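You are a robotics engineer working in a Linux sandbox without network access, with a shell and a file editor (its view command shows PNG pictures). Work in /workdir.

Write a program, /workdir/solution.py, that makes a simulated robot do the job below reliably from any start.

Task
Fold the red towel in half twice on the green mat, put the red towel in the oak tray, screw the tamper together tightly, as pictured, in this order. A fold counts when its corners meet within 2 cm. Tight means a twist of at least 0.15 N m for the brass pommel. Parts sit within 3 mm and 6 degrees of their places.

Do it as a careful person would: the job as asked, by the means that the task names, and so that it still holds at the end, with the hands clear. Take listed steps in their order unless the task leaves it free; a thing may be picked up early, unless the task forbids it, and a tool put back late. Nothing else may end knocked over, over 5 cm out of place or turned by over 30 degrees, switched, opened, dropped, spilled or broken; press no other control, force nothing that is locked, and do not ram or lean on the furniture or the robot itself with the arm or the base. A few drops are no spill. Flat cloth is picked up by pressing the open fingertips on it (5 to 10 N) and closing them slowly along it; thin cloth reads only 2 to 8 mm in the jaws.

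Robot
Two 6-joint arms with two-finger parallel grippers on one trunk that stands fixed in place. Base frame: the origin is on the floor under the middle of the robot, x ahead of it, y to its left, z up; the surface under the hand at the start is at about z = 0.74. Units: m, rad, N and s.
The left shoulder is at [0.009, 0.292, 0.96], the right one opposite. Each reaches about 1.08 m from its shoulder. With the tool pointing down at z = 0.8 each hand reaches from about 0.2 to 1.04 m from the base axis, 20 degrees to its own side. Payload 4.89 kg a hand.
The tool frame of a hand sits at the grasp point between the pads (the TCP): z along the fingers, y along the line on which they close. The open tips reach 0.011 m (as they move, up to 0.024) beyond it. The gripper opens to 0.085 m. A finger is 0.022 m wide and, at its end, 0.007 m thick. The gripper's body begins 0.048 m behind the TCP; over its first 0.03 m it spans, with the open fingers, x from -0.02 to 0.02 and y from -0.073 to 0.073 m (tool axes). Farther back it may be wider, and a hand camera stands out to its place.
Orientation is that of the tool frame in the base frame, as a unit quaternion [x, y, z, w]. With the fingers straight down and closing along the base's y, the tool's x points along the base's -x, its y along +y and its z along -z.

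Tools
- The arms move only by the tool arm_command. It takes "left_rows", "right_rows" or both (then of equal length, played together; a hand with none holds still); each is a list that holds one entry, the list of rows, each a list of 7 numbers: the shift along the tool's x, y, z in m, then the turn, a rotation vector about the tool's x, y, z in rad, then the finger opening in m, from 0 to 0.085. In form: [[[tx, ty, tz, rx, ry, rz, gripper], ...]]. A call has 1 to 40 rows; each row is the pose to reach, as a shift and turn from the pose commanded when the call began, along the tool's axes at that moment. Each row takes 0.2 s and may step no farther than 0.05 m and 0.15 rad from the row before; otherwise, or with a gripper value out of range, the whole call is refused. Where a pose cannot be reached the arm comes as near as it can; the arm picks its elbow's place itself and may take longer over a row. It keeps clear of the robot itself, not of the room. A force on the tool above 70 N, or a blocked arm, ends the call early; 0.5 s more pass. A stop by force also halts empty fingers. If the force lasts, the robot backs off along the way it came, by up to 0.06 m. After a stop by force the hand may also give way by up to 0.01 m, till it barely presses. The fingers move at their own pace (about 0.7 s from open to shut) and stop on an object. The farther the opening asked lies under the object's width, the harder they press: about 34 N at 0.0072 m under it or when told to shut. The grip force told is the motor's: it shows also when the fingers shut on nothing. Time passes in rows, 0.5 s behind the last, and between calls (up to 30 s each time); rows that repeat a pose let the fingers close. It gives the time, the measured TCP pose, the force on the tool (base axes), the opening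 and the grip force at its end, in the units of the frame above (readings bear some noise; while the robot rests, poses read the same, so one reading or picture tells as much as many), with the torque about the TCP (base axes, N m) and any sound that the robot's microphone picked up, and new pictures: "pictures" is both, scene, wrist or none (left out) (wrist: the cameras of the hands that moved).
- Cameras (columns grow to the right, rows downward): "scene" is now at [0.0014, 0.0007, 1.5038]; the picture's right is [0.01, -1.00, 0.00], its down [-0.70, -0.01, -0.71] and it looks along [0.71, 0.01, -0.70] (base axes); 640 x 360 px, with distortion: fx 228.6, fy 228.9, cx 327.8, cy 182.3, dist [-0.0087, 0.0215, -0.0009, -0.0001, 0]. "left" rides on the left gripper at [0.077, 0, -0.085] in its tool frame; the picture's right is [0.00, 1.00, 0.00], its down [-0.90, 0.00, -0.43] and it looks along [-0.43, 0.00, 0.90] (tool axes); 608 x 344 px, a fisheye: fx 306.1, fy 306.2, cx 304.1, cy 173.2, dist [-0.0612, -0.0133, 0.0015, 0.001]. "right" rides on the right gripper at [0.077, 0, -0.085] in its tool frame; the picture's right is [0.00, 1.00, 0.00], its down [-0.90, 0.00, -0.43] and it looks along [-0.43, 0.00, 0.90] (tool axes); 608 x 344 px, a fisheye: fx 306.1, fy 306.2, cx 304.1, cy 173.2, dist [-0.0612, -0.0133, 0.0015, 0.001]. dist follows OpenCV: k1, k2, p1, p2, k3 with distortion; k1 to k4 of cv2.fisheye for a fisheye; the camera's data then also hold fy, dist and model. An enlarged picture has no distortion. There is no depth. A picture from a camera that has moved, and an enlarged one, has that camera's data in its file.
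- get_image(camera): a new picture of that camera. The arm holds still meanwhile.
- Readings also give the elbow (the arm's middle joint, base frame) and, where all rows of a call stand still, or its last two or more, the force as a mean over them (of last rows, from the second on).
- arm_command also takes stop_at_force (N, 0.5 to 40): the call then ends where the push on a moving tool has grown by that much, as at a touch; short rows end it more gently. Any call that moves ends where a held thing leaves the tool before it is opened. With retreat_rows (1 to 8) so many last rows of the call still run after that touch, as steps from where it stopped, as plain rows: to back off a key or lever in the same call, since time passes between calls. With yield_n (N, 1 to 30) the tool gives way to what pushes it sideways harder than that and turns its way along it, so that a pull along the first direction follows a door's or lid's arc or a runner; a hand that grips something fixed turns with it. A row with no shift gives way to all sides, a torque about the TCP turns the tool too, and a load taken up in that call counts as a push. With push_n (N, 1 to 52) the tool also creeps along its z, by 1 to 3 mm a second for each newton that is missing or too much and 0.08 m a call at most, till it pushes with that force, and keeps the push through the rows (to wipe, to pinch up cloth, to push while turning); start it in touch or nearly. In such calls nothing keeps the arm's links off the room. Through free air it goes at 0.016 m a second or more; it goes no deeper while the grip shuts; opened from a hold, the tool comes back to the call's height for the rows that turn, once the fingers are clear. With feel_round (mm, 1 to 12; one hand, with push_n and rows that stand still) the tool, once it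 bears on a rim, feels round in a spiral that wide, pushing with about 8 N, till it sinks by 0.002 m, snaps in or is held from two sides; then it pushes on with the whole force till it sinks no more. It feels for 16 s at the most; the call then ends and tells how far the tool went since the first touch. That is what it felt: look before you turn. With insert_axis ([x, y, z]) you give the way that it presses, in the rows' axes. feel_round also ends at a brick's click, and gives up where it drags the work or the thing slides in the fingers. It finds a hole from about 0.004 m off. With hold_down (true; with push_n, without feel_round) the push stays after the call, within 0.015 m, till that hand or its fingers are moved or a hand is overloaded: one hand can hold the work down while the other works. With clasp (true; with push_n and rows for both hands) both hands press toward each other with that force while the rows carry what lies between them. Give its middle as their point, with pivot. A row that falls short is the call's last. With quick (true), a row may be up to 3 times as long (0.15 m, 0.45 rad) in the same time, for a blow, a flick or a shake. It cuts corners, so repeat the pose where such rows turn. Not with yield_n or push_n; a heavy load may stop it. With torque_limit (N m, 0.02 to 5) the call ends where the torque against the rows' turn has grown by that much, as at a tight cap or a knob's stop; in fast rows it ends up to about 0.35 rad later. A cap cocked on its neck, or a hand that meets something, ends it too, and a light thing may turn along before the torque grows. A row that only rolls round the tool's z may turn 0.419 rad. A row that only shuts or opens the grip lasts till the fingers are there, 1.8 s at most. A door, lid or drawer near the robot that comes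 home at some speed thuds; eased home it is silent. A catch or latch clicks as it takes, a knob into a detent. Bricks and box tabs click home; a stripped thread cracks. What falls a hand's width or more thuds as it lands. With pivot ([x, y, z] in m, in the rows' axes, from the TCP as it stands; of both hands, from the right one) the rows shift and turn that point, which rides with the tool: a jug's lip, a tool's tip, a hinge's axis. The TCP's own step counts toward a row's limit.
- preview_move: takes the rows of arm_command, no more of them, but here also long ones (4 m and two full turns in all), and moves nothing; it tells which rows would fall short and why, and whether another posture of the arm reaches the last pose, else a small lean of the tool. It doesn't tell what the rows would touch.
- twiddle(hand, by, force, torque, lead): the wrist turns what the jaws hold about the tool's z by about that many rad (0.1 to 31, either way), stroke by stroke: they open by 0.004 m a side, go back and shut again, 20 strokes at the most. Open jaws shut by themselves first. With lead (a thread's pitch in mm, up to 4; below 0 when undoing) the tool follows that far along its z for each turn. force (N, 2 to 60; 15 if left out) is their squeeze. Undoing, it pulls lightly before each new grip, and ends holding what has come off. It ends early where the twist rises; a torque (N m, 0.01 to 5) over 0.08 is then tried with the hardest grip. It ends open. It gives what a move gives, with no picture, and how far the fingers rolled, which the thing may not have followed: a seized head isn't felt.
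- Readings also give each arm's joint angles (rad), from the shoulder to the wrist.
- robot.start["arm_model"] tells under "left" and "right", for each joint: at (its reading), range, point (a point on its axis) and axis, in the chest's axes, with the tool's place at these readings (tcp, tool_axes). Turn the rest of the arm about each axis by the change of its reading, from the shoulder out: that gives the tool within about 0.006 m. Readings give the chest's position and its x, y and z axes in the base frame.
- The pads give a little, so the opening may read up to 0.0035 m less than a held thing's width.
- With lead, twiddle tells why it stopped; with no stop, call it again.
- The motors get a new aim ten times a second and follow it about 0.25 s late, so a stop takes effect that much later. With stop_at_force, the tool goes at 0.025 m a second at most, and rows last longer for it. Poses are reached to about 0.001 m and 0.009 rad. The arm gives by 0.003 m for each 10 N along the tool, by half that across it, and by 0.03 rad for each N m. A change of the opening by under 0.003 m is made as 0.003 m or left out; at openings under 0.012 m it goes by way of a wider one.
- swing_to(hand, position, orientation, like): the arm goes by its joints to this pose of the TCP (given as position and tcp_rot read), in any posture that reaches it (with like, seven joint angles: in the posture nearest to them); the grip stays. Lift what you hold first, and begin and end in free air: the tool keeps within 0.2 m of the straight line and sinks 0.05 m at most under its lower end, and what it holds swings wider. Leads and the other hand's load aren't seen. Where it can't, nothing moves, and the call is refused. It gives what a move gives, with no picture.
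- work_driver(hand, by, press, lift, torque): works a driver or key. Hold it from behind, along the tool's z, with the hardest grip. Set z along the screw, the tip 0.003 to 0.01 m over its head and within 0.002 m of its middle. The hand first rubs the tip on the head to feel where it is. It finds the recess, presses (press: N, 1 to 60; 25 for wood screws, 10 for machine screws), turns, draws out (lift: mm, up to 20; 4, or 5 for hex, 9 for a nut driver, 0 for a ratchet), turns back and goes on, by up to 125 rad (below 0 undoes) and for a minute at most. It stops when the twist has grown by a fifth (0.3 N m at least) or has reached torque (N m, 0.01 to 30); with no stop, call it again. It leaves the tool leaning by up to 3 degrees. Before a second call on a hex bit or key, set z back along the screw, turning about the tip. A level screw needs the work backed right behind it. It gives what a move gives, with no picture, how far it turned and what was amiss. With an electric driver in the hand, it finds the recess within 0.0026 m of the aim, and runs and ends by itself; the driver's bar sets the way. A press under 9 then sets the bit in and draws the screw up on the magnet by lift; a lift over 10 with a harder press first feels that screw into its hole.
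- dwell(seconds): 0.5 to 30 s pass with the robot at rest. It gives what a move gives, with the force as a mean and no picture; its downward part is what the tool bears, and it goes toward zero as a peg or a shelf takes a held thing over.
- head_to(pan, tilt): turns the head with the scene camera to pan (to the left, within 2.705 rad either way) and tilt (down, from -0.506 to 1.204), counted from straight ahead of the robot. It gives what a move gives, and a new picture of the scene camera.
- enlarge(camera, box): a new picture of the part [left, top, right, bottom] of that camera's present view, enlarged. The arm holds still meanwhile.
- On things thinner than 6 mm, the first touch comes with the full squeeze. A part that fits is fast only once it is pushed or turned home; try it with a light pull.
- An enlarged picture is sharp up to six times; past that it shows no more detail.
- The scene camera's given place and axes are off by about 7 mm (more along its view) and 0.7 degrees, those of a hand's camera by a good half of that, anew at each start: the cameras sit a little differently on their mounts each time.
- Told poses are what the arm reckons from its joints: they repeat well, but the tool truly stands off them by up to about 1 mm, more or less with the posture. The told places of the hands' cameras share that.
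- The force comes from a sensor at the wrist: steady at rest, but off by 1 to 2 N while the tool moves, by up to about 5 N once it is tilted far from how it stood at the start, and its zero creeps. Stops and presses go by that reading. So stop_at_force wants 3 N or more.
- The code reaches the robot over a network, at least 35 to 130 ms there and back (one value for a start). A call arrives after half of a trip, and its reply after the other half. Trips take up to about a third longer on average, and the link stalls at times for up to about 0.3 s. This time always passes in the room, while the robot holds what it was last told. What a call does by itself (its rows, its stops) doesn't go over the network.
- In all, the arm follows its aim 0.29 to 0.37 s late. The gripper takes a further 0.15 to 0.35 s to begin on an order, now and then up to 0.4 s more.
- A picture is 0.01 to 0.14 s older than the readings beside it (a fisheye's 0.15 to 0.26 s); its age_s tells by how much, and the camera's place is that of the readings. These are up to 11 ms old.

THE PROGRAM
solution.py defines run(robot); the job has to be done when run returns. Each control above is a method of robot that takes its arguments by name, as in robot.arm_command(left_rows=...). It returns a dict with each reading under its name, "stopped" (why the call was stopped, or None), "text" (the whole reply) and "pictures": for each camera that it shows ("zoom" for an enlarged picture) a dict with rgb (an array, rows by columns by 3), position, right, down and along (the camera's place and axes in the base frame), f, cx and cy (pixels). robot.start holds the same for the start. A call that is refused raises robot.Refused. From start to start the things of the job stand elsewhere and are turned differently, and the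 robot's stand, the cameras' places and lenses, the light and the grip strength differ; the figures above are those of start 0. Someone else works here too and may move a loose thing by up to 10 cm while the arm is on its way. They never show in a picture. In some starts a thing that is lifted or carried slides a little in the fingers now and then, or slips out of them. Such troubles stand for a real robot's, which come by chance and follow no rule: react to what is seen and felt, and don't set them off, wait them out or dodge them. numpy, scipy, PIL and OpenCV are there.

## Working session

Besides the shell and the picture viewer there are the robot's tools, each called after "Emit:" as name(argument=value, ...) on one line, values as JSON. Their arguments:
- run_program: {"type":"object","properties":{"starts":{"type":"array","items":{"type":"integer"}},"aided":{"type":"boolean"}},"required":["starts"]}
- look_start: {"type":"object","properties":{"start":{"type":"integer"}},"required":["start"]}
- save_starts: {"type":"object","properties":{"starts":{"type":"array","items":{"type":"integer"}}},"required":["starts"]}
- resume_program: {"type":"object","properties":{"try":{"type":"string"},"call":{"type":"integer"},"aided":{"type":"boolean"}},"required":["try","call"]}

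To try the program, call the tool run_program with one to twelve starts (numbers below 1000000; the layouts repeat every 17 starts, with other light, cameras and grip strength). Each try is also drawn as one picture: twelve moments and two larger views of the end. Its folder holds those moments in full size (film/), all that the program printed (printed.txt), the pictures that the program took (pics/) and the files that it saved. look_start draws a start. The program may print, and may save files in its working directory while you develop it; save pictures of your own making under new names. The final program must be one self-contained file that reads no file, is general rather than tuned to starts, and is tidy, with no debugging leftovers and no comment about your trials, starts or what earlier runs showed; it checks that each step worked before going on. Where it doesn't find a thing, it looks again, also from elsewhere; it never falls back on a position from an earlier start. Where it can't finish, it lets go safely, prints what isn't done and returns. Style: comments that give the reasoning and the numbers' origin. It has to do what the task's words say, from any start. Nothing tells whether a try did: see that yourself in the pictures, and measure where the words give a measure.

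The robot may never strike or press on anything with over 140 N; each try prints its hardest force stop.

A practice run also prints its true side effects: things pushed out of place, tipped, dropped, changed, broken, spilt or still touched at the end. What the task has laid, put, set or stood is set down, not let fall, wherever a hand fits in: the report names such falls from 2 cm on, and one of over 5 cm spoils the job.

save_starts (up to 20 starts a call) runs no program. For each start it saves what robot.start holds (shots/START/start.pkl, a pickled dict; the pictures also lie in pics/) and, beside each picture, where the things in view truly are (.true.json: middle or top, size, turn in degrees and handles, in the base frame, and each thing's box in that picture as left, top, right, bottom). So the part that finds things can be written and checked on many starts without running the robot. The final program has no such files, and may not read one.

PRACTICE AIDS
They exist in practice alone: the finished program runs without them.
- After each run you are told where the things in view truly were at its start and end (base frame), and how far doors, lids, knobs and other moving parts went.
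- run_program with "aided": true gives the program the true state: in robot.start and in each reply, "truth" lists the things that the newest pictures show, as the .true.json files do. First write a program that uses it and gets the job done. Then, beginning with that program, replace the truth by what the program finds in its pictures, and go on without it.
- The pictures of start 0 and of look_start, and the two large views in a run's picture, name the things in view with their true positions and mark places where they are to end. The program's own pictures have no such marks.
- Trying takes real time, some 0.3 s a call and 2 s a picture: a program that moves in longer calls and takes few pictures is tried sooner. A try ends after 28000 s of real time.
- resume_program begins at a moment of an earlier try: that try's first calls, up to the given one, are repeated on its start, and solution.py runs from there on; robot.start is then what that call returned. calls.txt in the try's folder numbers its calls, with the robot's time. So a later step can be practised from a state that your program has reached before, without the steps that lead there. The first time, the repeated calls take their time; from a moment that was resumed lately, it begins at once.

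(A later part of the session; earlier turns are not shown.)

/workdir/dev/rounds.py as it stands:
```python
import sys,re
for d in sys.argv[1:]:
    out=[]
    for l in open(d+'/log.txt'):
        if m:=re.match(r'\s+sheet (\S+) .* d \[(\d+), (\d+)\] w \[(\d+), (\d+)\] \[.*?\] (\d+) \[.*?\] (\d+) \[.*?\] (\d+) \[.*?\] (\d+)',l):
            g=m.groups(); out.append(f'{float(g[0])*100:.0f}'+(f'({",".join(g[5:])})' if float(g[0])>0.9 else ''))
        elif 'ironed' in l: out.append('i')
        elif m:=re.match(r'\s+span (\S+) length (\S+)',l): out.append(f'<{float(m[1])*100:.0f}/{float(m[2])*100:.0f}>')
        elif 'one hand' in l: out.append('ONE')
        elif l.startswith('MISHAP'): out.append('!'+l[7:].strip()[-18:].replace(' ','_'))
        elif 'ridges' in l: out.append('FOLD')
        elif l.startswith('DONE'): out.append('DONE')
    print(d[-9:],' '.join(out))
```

Emit:
run_program(starts=[132,133,134,135,136,137,138,143,145,146,147,141], aided=true)

```text
start 132: the program ran to its end; ended at 239 s after 130 calls; force stops 0; side effects: none; picture: runs/067_start132/film.png
truly, at the start (base frame, m): red towel middle [0.768, -0.094, 0.766], its own corners [[0.71, -0.116, 0.747], [0.8, -0.196, 0.75], [0.831, -0.125, 0.743], [0.717, 0.011, 0.743]], 20% lying open; green mat top [0.745, -0.095, 0.742], turned -90.0 degrees; towel tray top [0.715, 0.236, 0.746], turned -85.0 degrees; tamping disc middle [0.911, -0.353, 0.777], turned -77.0 degrees; blue levelling collar middle [0.708, -0.376, 0.745], turned 58.0 degrees; walnut tamper grip middle [0.837, -0.388, 0.758], turned 56.0 degrees; brass pommel middle [0.606, -0.437, 0.749], turned 25.0 degrees; new seal middle [0.675, -0.503, 0.745], turned -90.0 degrees; brass crown disc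 middle [0.655, -0.581, 0.745], turned -90.0 degrees; cracked seal middle [0.76, -0.503, 0.745], turned -90.0 degrees; oak tray middle [0.715, 0.236, 0.754], turned -85.0 degrees; knurled nut middle [0.655, -0.653, 0.748], turned -90.0 degrees
truly, at the end (base frame, m): red towel middle [0.702, 0.228, 0.751], its own corners [[0.616, 0.29, 0.756], [0.618, 0.283, 0.757], [0.626, 0.286, 0.747], [0.622, 0.289, 0.753]], 27% lying open; green mat top [0.745, -0.095, 0.742], turned -90.0 degrees; towel tray top [0.715, 0.236, 0.746], turned -85.0 degrees; tamping disc middle [0.911, -0.353, 0.777], turned -77.0 degrees; blue levelling collar middle [0.708, -0.376, 0.745], turned 58.0 degrees; walnut tamper grip middle [0.837, -0.388, 0.758], turned 56.0 degrees; brass pommel middle [0.606, -0.437, 0.749], turned 25.0 degrees; new seal middle [0.675, -0.503, 0.745], turned -90.0 degrees; cracked seal middle [0.76, -0.503, 0.745], turned -90.0 degrees; oak tray middle [0.715, 0.236, 0.754], turned -85.0 degrees; brass crown disc middle [0.655, -0.581, 0.745], turned -90.0 degrees; knurled nut middle [0.655, -0.653, 0.748], turned -90.0 degrees; yellow tray middle [0.72, -0.76, 0.751], turned -90.0 degrees; leaflet middle [1.04, 0.007, 0.873], turned -79.0 degrees; leaflet middle [1.009, -0.67, 0.873], turned -90.0 degrees

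start 133: the program ran to its end; ended at 257 s after 130 calls; force stops 0; side effects: none; picture: runs/067_start133/film.png
truly, at the start (base frame, m): red towel middle [0.731, 0.002, 0.76], its own corners [[0.675, -0.051, 0.745], [0.786, -0.076, 0.746], [0.798, -0.062, 0.743], [0.667, 0.106, 0.744]], 22% lying open; green mat top [0.745, 0.005, 0.742], turned -90.0 degrees; towel tray top [0.725, 0.335, 0.746], turned -96.0 degrees; tamping disc middle [0.909, -0.269, 0.777], turned 93.0 degrees; blue levelling collar middle [0.765, -0.276, 0.745], turned 75.0 degrees; walnut tamper grip middle [0.688, -0.272, 0.758], turned -161.0 degrees; brass pommel middle [0.859, -0.342, 0.749], turned 149.0 degrees; new seal middle [0.675, -0.403, 0.745], turned -90.0 degrees; brass crown disc middle [0.655, -0.481, 0.745], turned -90.0 degrees; knurled nut middle [0.655, -0.553, 0.748], turned -90.0 degrees; cracked seal middle [0.76, -0.403, 0.745], turned -90.0 degrees; yellow tray middle [0.72, -0.66, 0.751], turned -90.0 degrees; oak tray middle [0.725, 0.335, 0.754], turned -96.0 degrees
truly, at the end (base frame, m): red towel middle [0.713, 0.333, 0.75], its own corners [[0.633, 0.399, 0.752], [0.633, 0.402, 0.747], [0.648, 0.4, 0.756], [0.646, 0.411, 0.753]], 27% lying open; green mat top [0.745, 0.005, 0.742], turned -90.0 degrees; towel tray top [0.725, 0.335, 0.746], turned -96.0 degrees; tamping disc middle [0.909, -0.269, 0.777], turned 93.0 degrees; blue levelling collar middle [0.765, -0.276, 0.745], turned 75.0 degrees; walnut tamper grip middle [0.688, -0.272, 0.758], turned -161.0 degrees; brass pommel middle [0.859, -0.342, 0.749], turned 149.0 degrees; new seal middle [0.675, -0.403, 0.745], turned -90.0 degrees; cracked seal middle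 [0.76, -0.403, 0.745], turned -90.0 degrees; oak tray middle [0.725, 0.335, 0.754], turned -96.0 degrees; brass crown disc middle [0.655, -0.481, 0.745], turned -90.0 degrees; knurled nut middle [0.655, -0.553, 0.748], turned -90.0 degrees; yellow tray middle [0.72, -0.66, 0.751], turned -90.0 degrees; leaflet middle [1.009, -0.57, 0.873], turned -90.0 degrees

start 134: the program ran to its end; ended at 496 s after 285 calls; force stops 0; side effects: none; picture: runs/067_start134/film.png
truly, at the start (base frame, m): red towel middle [0.798, 0.028, 0.76], its own corners [[0.74, -0.005, 0.743], [0.846, -0.066, 0.75], [0.858, -0.021, 0.743], [0.757, 0.139, 0.743]], 23% lying open; green mat top [0.745, 0.005, 0.742], turned -90.0 degrees; towel tray top [0.746, 0.333, 0.746], turned -89.0 degrees; tamping disc middle [0.711, -0.32, 0.777], turned 31.0 degrees; blue levelling collar middle [0.808, -0.279, 0.745], turned -69.0 degrees; walnut tamper grip middle [0.94, -0.072, 0.758], turned 13.0 degrees; brass pommel middle [0.896, -0.257, 0.749], turned -62.0 degrees; new seal middle [0.675, -0.403, 0.745], turned -90.0 degrees; brass crown disc middle [0.655, -0.481, 0.745], turned -90.0 degrees; cracked seal middle [0.76, -0.403, 0.745], turned -90.0 degrees; knurled nut middle [0.655, -0.553, 0.748], turned -90.0 degrees; yellow tray middle [0.72, -0.66, 0.751], turned -90.0 degrees; oak tray middle [0.746, 0.333, 0.754], turned -89.0 degrees
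truly, at the end (base frame, m): red towel middle [0.746, 0.045, 0.744], its own corners [[0.638, 0.218, 0.748], [0.625, -0.115, 0.743], [0.856, -0.126, 0.743], [0.866, 0.195, 0.743]], 96% lying open; green mat top [0.745, 0.005, 0.742], turned -90.0 degrees; towel tray top [0.746, 0.333, 0.746], turned -89.0 degrees; tamping disc middle [0.711, -0.32, 0.777], turned 31.0 degrees; blue levelling collar middle [0.808, -0.279, 0.745], turned -69.0 degrees; walnut tamper grip middle [0.94, -0.072, 0.758], turned 13.0 degrees; brass pommel middle [0.896, -0.257, 0.749], turned -62.0 degrees; new seal middle [0.675, -0.403, 0.745], turned -90.0 degrees; cracked seal middle [0.76, -0.403, 0.745], turned -90.0 degrees; brass crown disc middle [0.655, -0.481, 0.745], turned -90.0 degrees; knurled nut middle [0.655, -0.553, 0.748], turned -90.0 degrees; yellow tray middle [0.72, -0.66, 0.751], turned -90.0 degrees; leaflet middle [1.009, -0.57, 0.873], turned -90.0 degrees

start 135: the program ran to its end; ended at 519 s after 288 calls; force stops 0; side effects: none; picture: runs/067_start135/film.png
truly, at the start (base frame, m): red towel middle [0.754, -0.129, 0.76], its own corners [[0.676, -0.143, 0.745], [0.76, -0.226, 0.747], [0.778, -0.225, 0.757], [0.77, -0.007, 0.743]], 22% lying open; green mat top [0.745, -0.095, 0.742], turned -90.0 degrees; towel tray top [0.764, 0.241, 0.746], turned -97.0 degrees; tamping disc middle [0.841, -0.33, 0.778], turned -97.0 degrees; blue levelling collar middle [0.943, -0.396, 0.745], turned -112.0 degrees; walnut tamper grip middle [0.656, -0.321, 0.759], turned -112.0 degrees; brass pommel middle [0.745, -0.381, 0.749], turned 24.0 degrees; new seal middle [0.675, -0.503, 0.745], turned -90.0 degrees; brass crown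 disc middle [0.655, -0.581, 0.745], turned -90.0 degrees; cracked seal middle [0.76, -0.503, 0.745], turned -90.0 degrees; knurled nut middle [0.655, -0.653, 0.748], turned -90.0 degrees; oak tray middle [0.764, 0.241, 0.754], turned -97.0 degrees
truly, at the end (base frame, m): red towel middle [0.761, -0.114, 0.744], its own corners [[0.665, -0.303, 0.748], [0.626, 0.039, 0.754], [0.861, 0.078, 0.743], [0.889, -0.259, 0.757]], 97% lying open; green mat top [0.745, -0.095, 0.742], turned -90.0 degrees; towel tray top [0.764, 0.241, 0.746], turned -97.0 degrees; tamping disc middle [0.841, -0.33, 0.778], turned -97.0 degrees; blue levelling collar middle [0.943, -0.396, 0.745], turned -112.0 degrees; walnut tamper grip middle [0.656, -0.321, 0.759], turned -112.0 degrees; brass pommel middle [0.745, -0.381, 0.749], turned 24.0 degrees; new seal middle [0.675, -0.503, 0.745], turned -90.0 degrees; cracked seal middle [0.76, -0.503, 0.745], turned -90.0 degrees; brass crown disc middle [0.655, -0.581, 0.745], turned -90.0 degrees; knurled nut middle [0.655, -0.653, 0.748], turned -90.0 degrees; yellow tray middle [0.72, -0.76, 0.751], turned -90.0 degrees; leaflet middle [1.009, -0.67, 0.873], turned -90.0 degrees

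start 136: the program ran to its end; ended at 305 s after 168 calls; force stops 0; side effects: none; picture: runs/067_start136/film.png
truly, at the start (base frame, m): red towel middle [0.752, -0.069, 0.759], its own corners [[0.696, -0.089, 0.743], [0.788, -0.161, 0.748], [0.823, -0.126, 0.743], [0.709, 0.045, 0.743]], 23% lying open; towel tray top [0.775, 0.306, 0.746], turned -90.0 degrees; tamping disc middle [0.908, -0.333, 0.777], turned -94.0 degrees; blue levelling collar middle [0.813, -0.302, 0.745], turned 6.0 degrees; walnut tamper grip middle [0.654, -0.443, 0.758], turned -44.0 degrees; brass pommel middle [0.731, -0.312, 0.749], turned -172.0 degrees; new seal middle [0.725, -0.453, 0.745], turned -90.0 degrees; oak tray middle [0.775, 0.306, 0.754], turned -90.0 degrees; brass crown disc middle [0.705, -0.531, 0.745], turned -90.0 degrees; cracked seal middle [0.81, -0.453, 0.745], turned -90.0 degrees; knurled nut middle [0.705, -0.603, 0.748], turned -90.0 degrees
truly, at the end (base frame, m): red towel middle [0.754, 0.305, 0.751], its own corners [[0.669, 0.366, 0.748], [0.667, 0.359, 0.748], [0.68, 0.367, 0.757], [0.671, 0.365, 0.758]], 27% lying open; green mat top [0.795, -0.045, 0.742], turned -90.0 degrees; towel tray top [0.773, 0.306, 0.746], turned -90.0 degrees; tamping disc middle [0.908, -0.333, 0.777], turned -94.0 degrees; blue levelling collar middle [0.813, -0.302, 0.745], turned 6.0 degrees; walnut tamper grip middle [0.654, -0.443, 0.758], turned -44.0 degrees; brass pommel middle [0.731, -0.312, 0.749], turned -172.0 degrees; new seal middle [0.725, -0.453, 0.745], turned -90.0 degrees; cracked seal middle [0.81, -0.453, 0.745], turned -90.0 degrees; oak tray middle [0.773, 0.306, 0.754], turned -90.0 degrees; brass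 crown disc middle [0.705, -0.531, 0.745], turned -90.0 degrees; knurled nut middle [0.705, -0.603, 0.748], turned -90.0 degrees; yellow tray middle [0.77, -0.71, 0.751], turned -90.0 degrees; leaflet middle [1.059, -0.62, 0.873], turned -90.0 degrees
the towel slipped out of the fingers; trying again

start 137: the program ran to its end; ended at 537 s after 302 calls; force stops 0; side effects: none; picture: runs/067_start137/film.png
truly, at the start (base frame, m): red towel middle [0.83, -0.013, 0.76], its own corners [[0.754, -0.026, 0.746], [0.821, -0.111, 0.744], [0.84, -0.098, 0.759], [0.848, 0.105, 0.744]], 21% lying open; green mat top [0.845, 0.005, 0.742], turned -90.0 degrees; towel tray top [0.842, 0.336, 0.746], turned -90.0 degrees; tamping disc middle [0.814, -0.321, 0.777], turned -137.0 degrees; blue levelling collar middle [0.912, -0.229, 0.746], turned -125.0 degrees; walnut tamper grip middle [0.935, -0.33, 0.758], turned 19.0 degrees; brass pommel middle [0.72, -0.236, 0.749], turned 7.0 degrees; brass crown disc middle [0.755, -0.481, 0.745], turned -90.0 degrees; new seal middle [0.775, -0.403, 0.745], turned -90.0 degrees; knurled nut middle [0.755, -0.553, 0.748], turned -90.0 degrees; cracked seal middle [0.86, -0.403, 0.745], turned -90.0 degrees; yellow tray middle [0.82, -0.66, 0.751], turned -90.0 degrees; oak tray middle [0.842, 0.336, 0.754], turned -90.0 degrees
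truly, at the end (base frame, m): red towel middle [0.832, 0.025, 0.744], its own corners [[0.942, -0.156, 0.743], [0.955, 0.192, 0.744], [0.718, 0.207, 0.743], [0.715, -0.136, 0.743]], 97% lying open; green mat top [0.845, 0.005, 0.742], turned -90.0 degrees; towel tray top [0.842, 0.336, 0.746], turned -90.0 degrees; tamping disc middle [0.814, -0.321, 0.777], turned -137.0 degrees; blue levelling collar middle [0.912, -0.229, 0.746], turned -125.0 degrees; walnut tamper grip middle [0.935, -0.33, 0.758], turned 19.0 degrees; brass pommel middle [0.72, -0.236, 0.749], turned 7.0 degrees; new seal middle [0.775, -0.403, 0.745], turned -90.0 degrees; cracked seal middle [0.86, -0.403, 0.745], turned -90.0 degrees; brass crown disc middle [0.755, -0.481, 0.745], turned -90.0 degrees; knurled nut middle [0.755, -0.553, 0.748], turned -90.0 degrees; leaflet middle [1.124, -0.013, 0.873], turned -88.0 degrees; yellow tray middle [0.82, -0.66, 0.751], turned -90.0 degrees; leaflet middle [1.109, -0.57, 0.873], turned -90.0 degrees
the first fold is askew; trying again

start 138: the program ran to its end; ended at 118 s after 195 calls; force stops 0; side effects: none; picture: runs/067_start138/film.png
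truly, at the start (base frame, m): red towel middle [0.862, 0.061, 0.762], its own corners [[0.81, 0.041, 0.744], [0.916, -0.017, 0.745], [0.929, 0.005, 0.747], [0.796, 0.152, 0.743]], 20% lying open; green mat top [0.845, 0.005, 0.742], turned -90.0 degrees; towel tray top [0.814, 0.347, 0.746], turned -93.0 degrees; tamping disc middle [0.955, -0.303, 0.777], turned 157.0 degrees; blue levelling collar middle [0.877, -0.252, 0.745], turned -93.0 degrees; walnut tamper grip middle [0.72, -0.26, 0.758], turned -9.0 degrees; brass pommel middle [0.784, -0.312, 0.749], turned 55.0 degrees; brass crown disc middle [0.755, -0.481, 0.745], turned -90.0 degrees; new seal middle [0.775, -0.403, 0.745], turned -90.0 degrees; knurled nut middle [0.755, -0.553, 0.748], turned -90.0 degrees; cracked seal middle [0.86, -0.403, 0.745], turned -90.0 degrees
truly, at the end (base frame, m): red towel middle [0.862, 0.061, 0.762], its own corners [[0.81, 0.041, 0.744], [0.916, -0.017, 0.745], [0.929, 0.005, 0.747], [0.796, 0.152, 0.743]], 20% lying open; green mat top [0.845, 0.005, 0.742], turned -90.0 degrees; towel tray top [0.814, 0.347, 0.746], turned -93.0 degrees; tamping disc middle [0.955, -0.303, 0.777], turned 157.0 degrees; blue levelling collar middle [0.877, -0.252, 0.745], turned -93.0 degrees; walnut tamper grip middle [0.72, -0.26, 0.758], turned -9.0 degrees; brass pommel middle [0.784, -0.312, 0.749], turned 55.0 degrees; new seal middle [0.775, -0.403, 0.745], turned -90.0 degrees; oak tray middle [0.814, 0.347, 0.754], turned -93.0 degrees; brass crown disc middle [0.755, -0.481, 0.745], turned -90.0 degrees; cracked seal middle [0.86, -0.403, 0.745], turned -90.0 degrees; knurled nut middle [0.755, -0.553, 0.748], turned -90.0 degrees
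the hands could not get there; trying again
the hands could not get there; trying again
the hands could not get there; trying again
the hands could not get there; trying again
the hands could not get there; trying again
the hands could not get there; trying again
the hands could not get there; trying again
the hands could not get there; trying again
the hands could not get there; trying again
the hands could not get there; trying again
the hands could not get there; trying again
the hands could not get there; trying again

start 143: the program ran to its end; ended at 285 s after 151 calls; force stops 0; side effects: none; picture: runs/067_start143/film.png
truly, at the start (base frame, m): red towel middle [0.746, 0.007, 0.762], its own corners [[0.693, -0.021, 0.743], [0.791, -0.085, 0.749], [0.799, -0.05, 0.743], [0.687, 0.12, 0.744]], 22% lying open; green mat top [0.745, 0.005, 0.742], turned -90.0 degrees; towel tray top [0.707, 0.329, 0.746], turned -93.0 degrees; tamping disc middle [0.657, -0.235, 0.777], turned -125.0 degrees; blue levelling collar middle [0.998, -0.165, 0.745], turned 75.0 degrees; walnut tamper grip middle [0.841, -0.295, 0.758], turned 47.0 degrees; brass pommel middle [0.597, -0.343, 0.749], turned -39.0 degrees; oak tray middle [0.707, 0.329, 0.754], turned -93.0 degrees; new seal middle [0.675, -0.403, 0.745], turned -90.0 degrees; cracked seal middle [0.76, -0.403, 0.745], turned -90.0 degrees; brass crown disc middle [0.655, -0.481, 0.745], turned -90.0 degrees; knurled nut middle [0.655, -0.553, 0.748], turned -90.0 degrees; yellow tray middle [0.72, -0.66, 0.751], turned -90.0 degrees
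truly, at the end (base frame, m): red towel middle [0.691, 0.329, 0.751], its own corners [[0.62, 0.397, 0.756], [0.619, 0.395, 0.758], [0.605, 0.382, 0.749], [0.607, 0.386, 0.753]], 27% lying open; green mat top [0.745, 0.005, 0.742], turned -90.0 degrees; towel tray top [0.706, 0.33, 0.746], turned -92.0 degrees; tamping disc middle [0.657, -0.235, 0.777], turned -125.0 degrees; blue levelling collar middle [0.998, -0.165, 0.745], turned 75.0 degrees; walnut tamper grip middle [0.841, -0.295, 0.758], turned 47.0 degrees; brass pommel middle [0.597, -0.343, 0.749], turned -39.0 degrees; new seal middle [0.675, -0.403, 0.745], turned -90.0 degrees; cracked seal middle [0.76, -0.403, 0.745], turned -90.0 degrees; oak tray middle [0.706, 0.33, 0.754], turned -92.0 degrees; brass crown disc middle [0.655, -0.481, 0.745], turned -90.0 degrees; knurled nut middle [0.655, -0.553, 0.748], turned -90.0 degrees; yellow tray middle [0.72, -0.66, 0.751], turned -90.0 degrees; leaflet middle [1.009, -0.57, 0.873], turned -90.0 degrees

start 145: the program ran to its end; ended at 634 s after 371 calls; force stops 0; side effects: none; picture: runs/067_start145/film.png
truly, at the start (base frame, m): red towel middle [0.766, 0.001, 0.758], its own corners [[0.706, 0.003, 0.743], [0.702, -0.126, 0.745], [0.819, -0.067, 0.743], [0.793, 0.129, 0.743]], 28% lying open; green mat top [0.745, 0.005, 0.742], turned -90.0 degrees; towel tray top [0.799, 0.342, 0.746], turned -86.0 degrees; tamping disc middle [0.94, -0.198, 0.777], turned -71.0 degrees; blue levelling collar middle [0.773, -0.303, 0.745], turned 172.0 degrees; walnut tamper grip middle [0.651, -0.27, 0.758], turned 45.0 degrees; brass pommel middle [1.046, -0.179, 0.749], turned 30.0 degrees; new seal middle [0.675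, -0.403, 0.745], turned -90.0 degrees; brass crown disc middle [0.655, -0.481, 0.745], turned -90.0 degrees; knurled nut middle [0.655, -0.553, 0.748], turned -90.0 degrees; cracked seal middle [0.76, -0.403, 0.745], turned -90.0 degrees; yellow tray middle [0.72, -0.66, 0.751], turned -90.0 degrees
truly, at the end (base frame, m): red towel middle [0.788, 0.337, 0.75], its own corners [[0.7, 0.388, 0.758], [0.7, 0.384, 0.747], [0.704, 0.391, 0.762], [0.706, 0.394, 0.755]], 27% lying open; green mat top [0.745, 0.005, 0.742], turned -90.0 degrees; towel tray top [0.799, 0.342, 0.746], turned -86.0 degrees; tamping disc middle [0.94, -0.198, 0.777], turned -71.0 degrees; blue levelling collar middle [0.773, -0.303, 0.745], turned 172.0 degrees; walnut tamper grip middle [0.651, -0.27, 0.758], turned 45.0 degrees; brass pommel middle [1.046, -0.179, 0.749], turned 30.0 degrees; new seal middle [0.675, -0.403, 0.745], turned -90.0 degrees; cracked seal middle [0.76, -0.403, 0.745], turned -90.0 degrees; oak tray middle [0.799, 0.342, 0.754], turned -86.0 degrees; brass crown disc middle [0.655, -0.481, 0.745], turned -90.0 degrees; knurled nut middle [0.655, -0.553, 0.748], turned -90.0 degrees; yellow tray middle [0.72, -0.66, 0.751], turned -90.0 degrees; leaflet middle [1.046, 0.118, 0.873], turned -93.0 degrees; leaflet middle [1.009, -0.57, 0.873], turned -90.0 degrees

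start 146: the program ran to its end; ended at 529 s after 283 calls; force stops 0; side effects: none; picture: runs/067_start146/film.png
truly, at the start (base frame, m): red towel middle [0.903, 0.003, 0.763], its own corners [[0.847, -0.022, 0.743], [0.929, -0.102, 0.761], [0.949, -0.042, 0.749], [0.892, 0.107, 0.743]], 22% lying open; green mat top [0.845, 0.005, 0.742], turned -90.0 degrees; towel tray top [0.828, 0.324, 0.746], turned -89.0 degrees; tamping disc middle [0.976, -0.301, 0.777], turned 133.0 degrees; blue levelling collar middle [0.875, -0.304, 0.745], turned -64.0 degrees; walnut tamper grip middle [0.783, -0.327, 0.758], turned 38.0 degrees; brass pommel middle [0.75, -0.262, 0.749], turned -146.0 degrees; oak tray middle [0.828, 0.324, 0.754], turned -89.0 degrees; new seal middle [0.775, -0.403, 0.745], turned -90.0 degrees; brass crown disc middle [0.755, -0.481, 0.745], turned -90.0 degrees; knurled nut middle [0.755, -0.553, 0.748], turned -90.0 degrees; cracked seal middle [0.86, -0.403, 0.745], turned -90.0 degrees
truly, at the end (base frame, m): red towel middle [0.834, 0.031, 0.744], its own corners [[0.942, -0.151, 0.754], [0.963, 0.179, 0.75], [0.73, 0.217, 0.743], [0.708, -0.125, 0.743]], 96% lying open; green mat top [0.845, 0.005, 0.742], turned -90.0 degrees; towel tray top [0.828, 0.324, 0.746], turned -89.0 degrees; tamping disc middle [0.976, -0.301, 0.777], turned 133.0 degrees; blue levelling collar middle [0.875, -0.304, 0.745], turned -64.0 degrees; walnut tamper grip middle [0.783, -0.327, 0.758], turned 38.0 degrees; brass pommel middle [0.75, -0.262, 0.749], turned -146.0 degrees; new seal middle [0.775, -0.403, 0.745], turned -90.0 degrees; cracked seal middle [0.86, -0.403, 0.745], turned -90.0 degrees; brass crown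 disc middle [0.755, -0.481, 0.745], turned -90.0 degrees; knurled nut middle [0.755, -0.553, 0.748], turned -90.0 degrees; yellow tray middle [0.82, -0.66, 0.751], turned -90.0 degrees; leaflet middle [1.109, -0.57, 0.873], turned -90.0 degrees; oak tray middle [0.828, 0.324, 0.754], turned -89.0 degrees; leaflet middle [1.178, -0.121, 0.873], turned -100.0 degrees
the towel slipped out of the fingers; trying again

start 147: the program ran to its end; ended at 582 s after 312 calls; force stops 0; side effects: none; picture: runs/067_start147/film.png
truly, at the start (base frame, m): red towel middle [0.776, -0.03, 0.76], its own corners [[0.72, -0.046, 0.743], [0.806, -0.128, 0.749], [0.827, -0.101, 0.743], [0.73, 0.079, 0.743]], 22% lying open; green mat top [0.795, -0.045, 0.742], turned -90.0 degrees; towel tray top [0.856, 0.287, 0.746], turned -92.0 degrees; tamping disc middle [0.894, -0.356, 0.777], turned -170.0 degrees; blue levelling collar middle [0.952, -0.129, 0.747], turned 16.0 degrees; walnut tamper grip middle [0.786, -0.31, 0.758], turned -46.0 degrees; brass pommel middle [0.683, -0.333, 0.749], turned 114.0 degrees; new seal middle [0.725, -0.453, 0.745], turned -90.0 degrees; brass crown disc middle [0.705, -0.531, 0.745], turned -90.0 degrees; knurled nut middle [0.705, -0.603, 0.748], turned -90.0 degrees; cracked seal middle [0.81, -0.453, 0.745], turned -90.0 degrees; oak tray middle [0.856, 0.287, 0.754], turned -92.0 degrees; yellow tray middle [0.77, -0.71, 0.751], turned -90.0 degrees
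truly, at the end (base frame, m): red towel middle [0.839, 0.284, 0.75], its own corners [[0.765, 0.353, 0.758], [0.764, 0.347, 0.763], [0.77, 0.35, 0.747], [0.765, 0.343, 0.747]], 27% lying open; green mat top [0.795, -0.045, 0.742], turned -90.0 degrees; towel tray top [0.856, 0.287, 0.746], turned -92.0 degrees; tamping disc middle [0.894, -0.356, 0.777], turned -170.0 degrees; blue levelling collar middle [0.952, -0.129, 0.747], turned 16.0 degrees; walnut tamper grip middle [0.786, -0.31, 0.758], turned -46.0 degrees; brass pommel middle [0.683, -0.333, 0.749], turned 114.0 degrees; new seal middle [0.725, -0.453, 0.745], turned -90.0 degrees; cracked seal middle [0.81, -0.453, 0.745], turned -90.0 degrees; oak tray middle [0.856, 0.287, 0.754], turned -92.0 degrees; brass crown disc middle [0.705, -0.531, 0.745], turned -90.0 degrees; knurled nut middle [0.705, -0.603, 0.748], turned -90.0 degrees; yellow tray middle [0.77, -0.71, 0.751], turned -90.0 degrees; leaflet middle [1.059, -0.62, 0.873], turned -90.0 degrees; leaflet middle [1.119, -0.146, 0.873], turned -94.0 degrees

start 141: the program ran to its end; ended at 249 s after 130 calls; force stops 0; side effects: none; picture: runs/067_start141/film.png
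truly, at the start (base frame, m): red towel middle [0.772, -0.002, 0.76], its own corners [[0.697, -0.026, 0.743], [0.777, -0.102, 0.748], [0.811, -0.078, 0.743], [0.759, 0.121, 0.744]], 25% lying open; green mat top [0.745, 0.005, 0.742], turned -90.0 degrees; towel tray top [0.755, 0.342, 0.746], turned -92.0 degrees; tamping disc middle [0.908, -0.184, 0.778], turned -156.0 degrees; blue levelling collar middle [0.783, -0.266, 0.745], turned -76.0 degrees; walnut tamper grip middle [0.86, -0.334, 0.758], turned 15.0 degrees; brass pommel middle [0.614, -0.304, 0.749], turned 46.0 degrees; new seal middle [0.675, -0.403, 0.745], turned -90.0 degrees; brass crown disc middle [0.655, -0.481, 0.745], turned -90.0 degrees; knurled nut middle [0.655, -0.553, 0.748], turned -90.0 degrees; cracked seal middle [0.76, -0.403, 0.745], turned -90.0 degrees; oak tray middle [0.755, 0.342, 0.754], turned -92.0 degrees; yellow tray middle [0.72, -0.66, 0.751], turned -90.0 degrees
truly, at the end (base frame, m): red towel middle [0.741, 0.333, 0.751], its own corners [[0.655, 0.387, 0.752], [0.66, 0.389, 0.75], [0.666, 0.402, 0.753], [0.666, 0.406, 0.749]], 27% lying open; green mat top [0.745, 0.005, 0.742], turned -90.0 degrees; towel tray top [0.755, 0.342, 0.746], turned -92.0 degrees; tamping disc middle [0.908, -0.184, 0.778], turned -156.0 degrees; blue levelling collar middle [0.783, -0.266, 0.745], turned -76.0 degrees; walnut tamper grip middle [0.86, -0.334, 0.758], turned 15.0 degrees; brass pommel middle [0.614, -0.304, 0.749], turned 46.0 degrees; new seal middle [0.675, -0.403, 0.745], turned -90.0 degrees; cracked seal middle [0.76, -0.403, 0.745], turned -90.0 degrees; oak tray middle [0.755, 0.342, 0.754], turned -92.0 degrees; brass crown disc middle [0.655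, -0.481, 0.745], turned -90.0 degrees; knurled nut middle [0.655, -0.553, 0.748], turned -90.0 degrees; yellow tray middle [0.72, -0.66, 0.751], turned -90.0 degrees; leaflet middle [1.009, -0.57, 0.873], turned -90.0 degrees
```

```bash
cd /workdir; python3 dev/rounds.py runs/067_start*; python3 dev/corners.py runs/067_*; grep -e MISHAP -e HARDSTOP -e TROUBLE runs/067_*/log.txt | cut -c1-170; grep -A5 unflop runs/067_*/log.txt | grep sheet | cut -c1-150
```

```text
_start132 24 <31/16> 46 <26/22> 99(6,3,4,5) i 100(6,3,3,4) FOLD 52 i 26 27 i 27 DONE
_start133 22 <32/16> 41 <31/23> 97(1,0,2,14) i 99(1,0,1,6) FOLD 51 i 26 25 i 25 DONE
_start134 26 <29/16> 49 <25/23> 73 <28/21> 86 <26/22> 89 <28/22> 86 <26/22> 89 <29/22> 84 <26/22> 91(6,14,1,5) <29/21> 84 <26/22> 89 <25/26> 90 <30/22> 98(4,12,2,4) i 98(5,12,0,5) i 98(5,13,0,4) <32/23> 101(2,10,18,8) i 97(2,11,17,7) i 97(2,12,18,8)
_start135 23 <27/17> 53 <32/25> 100(3,7,6,9) i 100(3,7,4,6) i 100(3,7,5,8) <30/26> 100(4,6,10,6) i 55 <40/19> 59 <30/24> 92(19,4,7,10) <30/24> 99(4,9,12,6) i 99(7,10,19,0) i 99(8,12,20,1) ONE 27 <15/32> 65 <30/26> 96(3,11,15,5) i 97(2,12,15,6) i 99(3,18,14,5) <34/25> 97(13,2,3,10) i 98(13,2,3,7) i 98(9,3,2,7)
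_start136 24 <27/15> 41 !out_of_the_fingers ONE 55 <30/12> 45 <31/22> 99(2,4,11,9) i 99(1,4,3,6) FOLD 51 i 25 23 i 23 DONE
_start137 22 <34/16> 56 <31/23> 82 <33/23> 100(1,2,19,4) i 100(2,3,3,5) FOLD 52 !irst_fold_is_askew 51 <20/17> 53 <43/16> 47 <32/22> 48 <43/16> 54 <30/24> 89 <33/24> 101(4,9,7,6) i 101(4,8,6,6) i 101(4,7,5,7) <31/23> 102(3,3,3,13) i 102(3,3,1,12) i 102(3,3,0,13) <33/23> 101(3,12,4,5) i 100(4,12,7,5) i 101(3,10,7,5)
_start138 !ould_not_get_there !ould_not_get_there !ould_not_get_there !ould_not_get_there !ould_not_get_there !ould_not_get_there !ould_not_get_there !ould_not_get_there !ould_not_get_there !ould_not_get_there !ould_not_get_there !ould_not_get_there
_start141 26 <30/17> 53 <32/22> 100(1,2,3,10) i 101(0,2,4,6) FOLD 52 i 26 23 i 24 DONE
_start143 25 <32/18> 56 <32/23> 78 <32/23> 100(3,3,17,1) i 101(3,3,5,0) FOLD 51 i 26 26 i 27 DONE
_start145 29 <36/14> 56 <23/21> 72 <31/24> 98(2,11,8,2) i 99(2,11,4,2) i 99(1,11,5,3) <31/23> 99(2,2,13,11) i 101(2,2,2,17) i 101(3,2,4,12) <29/24> 100(2,3,3,15) i 101(3,2,3,20) i 101(3,2,2,19) <32/24> 100(3,16,2,5) i 101(3,15,1,5) i 100(2,13,1,5) <33/24> 101(2,13,7,1) i 101(2,13,6,1) i 101(2,15,7,1) <31/22> 88 i 98(7,1,4,13) i 100(7,1,1,16) i 100(7,1,1,9) i 99(4,1,2,4) FOLD 52 i 26 23 i 23 DONE
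_start146 24 <29/21> 55 <24/26> 80 <32/25> 100(3,4,16,8) i 98(3,3,14,3) i 99(2,3,14,4) !out_of_the_fingers ONE 42 <38/19> 59 <36/31> 40 ONE 42 <35/20> 58 <32/21> 64 <41/17> 52 <32/23> 90 <31/23> 98(4,11,11,8) i 98(4,11,14,3) i 98(3,11,12,4) i 98(4,12,12,3)
_start147 24 <30/20> 48 <25/20> 78 <28/23> 84 <26/22> 89 <30/22> 90(1,5,4,14) <32/22> 99(3,10,16,8) i 100(3,10,4,1) i 100(3,7,5,0) <32/23> 88 i 99(7,4,6,11) i 99(8,5,4,10) i 98(8,4,4,8) <31/22> 99(1,7,14,7) i 100(1,7,8,1) i 100(1,4,8,1) FOLD 51 i 25 26 i 26 DONE
067_132  NL b6 z0  NR*b3 z2  FL*b3 z11 FR b4 z3   | f1 N 8 F 9 |  6/16 o[4,2,0,0] z[16,16,13,0] | 10/14 o[5,4,2,5] z[10,11,7,0] | 10/14 o[4,4,2,6] z[9,10,6,0] 
067_133  NL*b1 z0  NR b0 z4  FL b1 z6  FR*b6 z25  | f1 N 1 F 9 | 15/17 o[9,7,6,3] z[12,14,8,0] | 19/19 o[12,9,7,7] z[6,9,4,0] | 17/17 o[11,8,6,6] z[6,9,5,0] 
067_136  NL*b1 z0  NR b4 z0  FL b3 z0  FR*b6 z2   | f1 N 5 F 7 | 14/22 o[1,8,1,7] z[15,17,2,0] | 17/19 o[1,10,1,9] z[14,11,0,2] | 15/17 o[1,10,1,7] z[10,9,0,0] 
067_137  NL b2 z0  NR*b3 z0  FL*b3 z17 FR b5 z3   | f1 N18 F28 st fold is askew
067_141  NL*b0 z0  NR b2 z6  FL b4 z7  FR*b6 z9   | f1 N 7 F12 | 19/19 o[8,5,11,5] z[0,3,1,1] | 21/22 o[11,8,11,7] z[0,4,3,1] | 21/22 o[10,7,11,7] z[0,4,3,1] 
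067_143  NL b3 z3  NR*b3 z0  FL*b5 z13 FR b0 z3   | f1 N 6 F13 |  8/16 o[1,1,7,1] z[14,16,3,0] | 18/19 o[9,6,6,8] z[6,8,5,0] | 21/22 o[9,7,7,11] z[7,9,4,0] 
067_145  NL*b4 z9  NR b1 z0  FL b2 z7  FR*b4 z10  | f1 N 5 F 8 | 15/26 o[3,2,3,13] z[13,21,14,0] | 14/23 o[6,2,3,8] z[12,21,16,0] | 11/17 o[6,2,2,5] z[8,15,11,0] 
067_147  NL b1 z3  NR*b4 z7  FL*b8 z2  FR b1 z15  | f1 N12 F14 |  9/26 o[2,2,6,3] z[23,26,10,0] |  9/17 o[5,1,3,4] z[11,17,2,0] | 10/17 o[4,1,5,5] z[11,16,0,0] 
runs/067_start134/log.txt:TROUBLE cap
runs/067_start135/log.txt:TROUBLE cap
runs/067_start136/log.txt:MISHAP the towel slipped out of the fingers
runs/067_start137/log.txt:MISHAP the first fold is askew
runs/067_start137/log.txt:TROUBLE cap
runs/067_start138/log.txt:MISHAP the hands could not get there
runs/067_start138/log.txt:MISHAP the hands could not get there
runs/067_start138/log.txt:MISHAP the hands could not get there
runs/067_start138/log.txt:MISHAP the hands could not get there
runs/067_start138/log.txt:MISHAP the hands could not get there
runs/067_start138/log.txt:MISHAP the hands could not get there
runs/067_start138/log.txt:MISHAP the hands could not get there
runs/067_start138/log.txt:MISHAP the hands could not get there
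runs/067_start138/log.txt:MISHAP the hands could not get there
runs/067_start138/log.txt:MISHAP the hands could not get there
runs/067_start138/log.txt:MISHAP the hands could not get there
runs/067_start138/log.txt:MISHAP the hands could not get there
runs/067_start138/log.txt:TROUBLE too many attempts at the towel went wrong
runs/067_start146/log.txt:MISHAP the towel slipped out of the fingers
runs/067_start146/log.txt:TROUBLE cap
runs/067_start145/log.txt-  sheet 0.985 box [246, 365] 0.07 d [244, 226] w [356, 352] [607, 175] 7 [635, -180] 1 [851, 189] 4 [861, -162] 13
runs/067_start147/log.txt-  sheet 0.991 box [248, 365] 0.01 d [240, 233] w [359, 355] [665, 140] 7 [669, -219] 4 [906, 148] 6 [901, -206] 11
```

```bash
cd /workdir; head -16 runs/067_start138/log.txt | cut -c1-260; python3 dev/bias.py runs/067_*; for s in 141 143 133; do grep -A14 'lengths' runs/067_start$s/log.txt | grep -v -e pitch -e twist -e 'free True' | cut -c1-150; done
```

```text
[0s] start [[810,41,744],[916,-17,745],[929,5,747],[796,152,743]] 0.2 [112,26,121,198,124,207] w 85.1 85.1 
rim [106, 103, 102, 103, 98, 100] [0.168, 0.515, 0.959]
mat [1.575, 0.009] [1.759, 0.43] 0.006 front -0.906 true {'name': 'green mat', 'top': [0.845, 0.005, 0.742], 'size': [0.424, 0.294], 'yaw': -90.0}
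mount [3.168, -1.751, -5.483, 1.687, -0.989, -6.225] [2.099, 1.746, -9.95, -2.16, 0.205, -1.393]
   preview: left hand would fall short: row 3, 4, 5, 6, 7, 8, 9, 10, 11, 12, 13, 14, 15, 16 (row 3: joint 3 at its end (1 is at the shoulder); short by 0.029 m an
   preview: left hand would fall short: row 3, 4, 5, 6, 7, 8, 9, 10, 11, 12, 13, 14, 15, 16, 17, 18, 19, 20, 21, 22, 23, 24, 25, 26, 27, 28, 29, 30, 31, 32 (row 3
   preview: left hand would fall short: row 19, 20, 21, 22, 23, 24, 25, 26, 27, 28, 29, 30, 31, 32 (row 19: joint 3 at its end (1 is at the shoulder); short by 0.
   preview: left hand would fall short: row 11, 12, 13, 14, 15, 16, 17, 18, 19, 20, 21 (row 11: joint 3 at its end (1 is at the shoulder); short by 0.039 m and 0.
   preview: left hand would fall short: row 6, 7, 8, 9, 10, 11, 12, 13, 14, 15, 16, 17, 18, 19, 20, 21 (row 6: joint 3 at its end (1 is at the shoulder); short by
   preview: left hand would fall short: row 16, 17, 18, 19, 20, 21 (row 16: joint 3 at its end (1 is at the shoulder); short by 0.039 m and 0.07 rad; no clear pos
MISHAP the hands could not get there
   preview: left hand would fall short: row 10, 11, 12, 13, 14, 15, 16, 17, 18, 19, 20, 21 (row 10: joint 3 at its end (1 is at the shoulder); short by 0.009 m an
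   preview: left hand would fall short: row 6, 7, 8, 9, 10, 11, 12, 13, 14, 15, 16, 17, 18, 19, 20, 21 (row 6: joint 3 at its end (1 is at the shoulder); short by
   preview: left hand would fall short: row 16, 17, 18, 19, 20, 21 (row 16: joint 3 at its end (1 is at the shoulder); short by 0.053 m and 0.087 rad; no clear po
   preview: left hand would fall short: row 11, 12, 13, 14, 15, 16, 17, 18, 19, 20, 21 (row 11: joint 3 at its end (1 is at the shoulder); short by 0.039 m and 0.
   preview: left hand would fall short: row 6, 7, 8, 9, 10, 11, 12, 13, 14, 15, 16, 17, 18, 19, 20, 21 (row 6: joint 3 at its end (1 is at the shoulder); short by
067_start132 strip dx R-L seen   5 true L1,L2,L3,L4 x [ 2  6 10  7] | fold2 x [ 0  0  2 -3] y [ 0  0 -1  2] | end x [-2  2 -6 -8] y [ 1 -1 -4  2]
067_start133 strip dx R-L seen   4 true L1,L2,L3,L4 x [7 0 6 7] | fold2 x [ 1 -1  7 11] y [ 1 -1 11  3] | end x [ 0  0 13 15] y [ 1 -1 10  0]
067_start136 strip dx R-L seen   3 true L1,L2,L3,L4 x [ 3  4  7 12] | fold2 x [-2  2  0  8] y [-3  3  3  6] | end x [-1  1  3 12] y [-3  3  2  4]
067_start141 strip dx R-L seen   5 true L1,L2,L3,L4 x [12  1  7 13] | fold2 x [ 3 -3 -1  2] y [ 3 -3 16 13] | end x [ 2 -2  8  8] y [ 1 -1 18 14]
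067_start143 strip dx R-L seen  -1 true L1,L2,L3,L4 x [2 1 3 4] | fold2 x [ 1 -1  3  3] y [ 4 -4  3  2] | end x [-1  1 14 13] y [-2  2 13 11]
067_start145 strip dx R-L seen   7 true L1,L2,L3,L4 x [11  3 14 11] | fold2 x [ 5 -5  0 -4] y [-4  4  9  8] | end x [0 0 6 4] y [-2  2  8  5]
067_start147 strip dx R-L seen   1 true L1,L2,L3,L4 x [10  4  2  8] | fold2 x [ 0  0 -2 -1] y [ 4 -4  3  0] | end x [ 2 -2 -2 -3] y [ 3 -3  6  0]
  lengths [0.162, 0.165]
[132s] laid [[546,135,742],[557,141,744],[557,-102,729],[552,-106,736]] 0.49 [241,243,13,9,238,247] w 2.5 2.5 
[138s] look [[546,135,742],[557,141,744],[558,-102,729],[552,-106,736]] 0.51 [241,243,13,10,238,247] w 85.3 40.5 
  sheet 0.516 box [183, 257] 0.02 d [181, 181] w [254, 251] [545, 149] 12 [550, -104] 7 [727, 147] 0 [732, -104] 2
[148s] clamped [[545,134,743],[556,140,744],[555,-99,753],[555,-104,759]] 0.51 [239,239,13,8,233,244] w 85.3 2.5 
  far -3.122 0.0
[160s] pinched [[556,131,747],[565,137,749],[559,-97,752],[558,-103,762]] 0.47 [234,234,11,12,228,240] w 3.2 2.5 
[167s] over [[556,133,747],[565,138,748],[565,150,767],[559,149,759]] 0.25 [20,22,10,10,28,17] w 2.7 2.5 
[169s] open [[556,134,745],[563,139,746],[571,150,764],[561,150,764]] 0.25 [25,23,9,10,29,21] w 22.0 22.5 
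[172s] free [[556,134,744],[562,140,744],[566,150,746],[557,152,744]] 0.26 [18,11,8,9,19,13] w 22.0 22.5 
[186s] ironed [[555,134,743],[561,140,743],[560,150,745],[557,153,742]] 0.27 [19,10,8,5,17,14] w 65.5 22.5 
[189s] look [[555,134,743],[561,140,743],[560,150,745],[557,153,742]] 0.27 [19,10,8,5,17,14] w 85.3 40.5 
  lengths [0.166, 0.166]
[168s] laid [[555,-103,741],[556,-97,733],[554,148,738],[554,135,752]] 0.47 [238,245,10,19,251,233] w 2.4 2.4 
[174s] look [[555,-103,741],[556,-97,733],[554,148,738],[553,135,752]] 0.5 [238,245,10,19,251,233] w 85.2 40.4 
  sheet 0.513 box [181, 256] 0.01 d [178, 182] w [254, 250] [552, 150] 9 [551, -103] 4 [730, 147] 0 [733, -102] 3
[184s] clamped [[558,-95,760],[555,-90,757],[554,148,739],[553,134,752]] 0.5 [229,239,7,19,244,224] w 85.2 2.4 
  far -3.133 0.0
[198s] pinched [[559,-94,761],[555,-90,757],[559,147,741],[560,132,754]] 0.49 [226,238,7,20,242,222] w 2.0 2.4 
[204s] over [[560,145,762],[560,147,765],[560,149,741],[559,141,747]] 0.26 [16,24,4,10,21,19] w 2.0 2.4 
[206s] open [[562,146,762],[564,147,766],[559,149,741],[559,141,748]] 0.26 [15,26,5,11,21,20] w 22.0 21.6 
[209s] free [[560,147,756],[561,148,758],[559,148,741],[557,140,744]] 0.26 [14,17,2,9,15,17] w 22.0 21.6 
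[223s] ironed [[561,147,755],[561,146,757],[559,148,741],[557,140,744]] 0.26 [14,16,2,9,14,15] w 64.8 21.6 
[226s] look [[561,147,755],[561,146,757],[559,148,741],[557,140,744]] 0.26 [14,16,2,9,14,15] w 84.8 40.4 
  lengths [0.162, 0.167]
[137s] laid [[549,131,739],[556,137,729],[556,-109,731],[555,-110,740]] 0.47 [241,246,14,9,240,247] w 2.1 2.8 
[143s] look [[549,131,739],[556,137,729],[556,-109,731],[555,-110,740]] 0.5 [241,246,14,9,240,247] w 85.1 40.7 
  sheet 0.512 box [181, 255] 0.02 d [179, 179] w [252, 249] [549, 143] 10 [553, -109] 8 [729, 139] 0 [733, -109] 2
[154s] clamped [[548,131,739],[556,137,729],[553,-104,752],[556,-107,755]] 0.51 [239,242,14,5,235,245] w 85.1 2.3 
  far -3.124 0.0
[167s] pinched [[555,127,742],[558,135,733],[559,-103,753],[559,-107,759]] 0.47 [235,239,12,7,230,243] w 2.1 2.3 
[174s] over [[556,132,743],[558,136,734],[568,141,771],[563,141,760]] 0.24 [20,39,10,12,32,27] w 2.1 2.3 
[176s] open [[557,132,743],[558,136,734],[581,142,765],[569,143,767]] 0.25 [29,39,10,12,34,35] w 22.1 22.3 
[179s] free [[556,132,742],[558,135,734],[575,142,753],[564,146,746]] 0.26 [17,26,9,14,24,17] w 22.1 22.3 
[192s] ironed [[556,132,742],[558,135,734],[568,137,748],[564,145,746]] 0.26 [16,17,9,9,14,17] w 64.9 22.3 
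[196s] look [[556,132,742],[558,135,734],[568,137,748],[564,145,746]] 0.26 [16,17,9,9,14,17] w 84.9 40.5 
```

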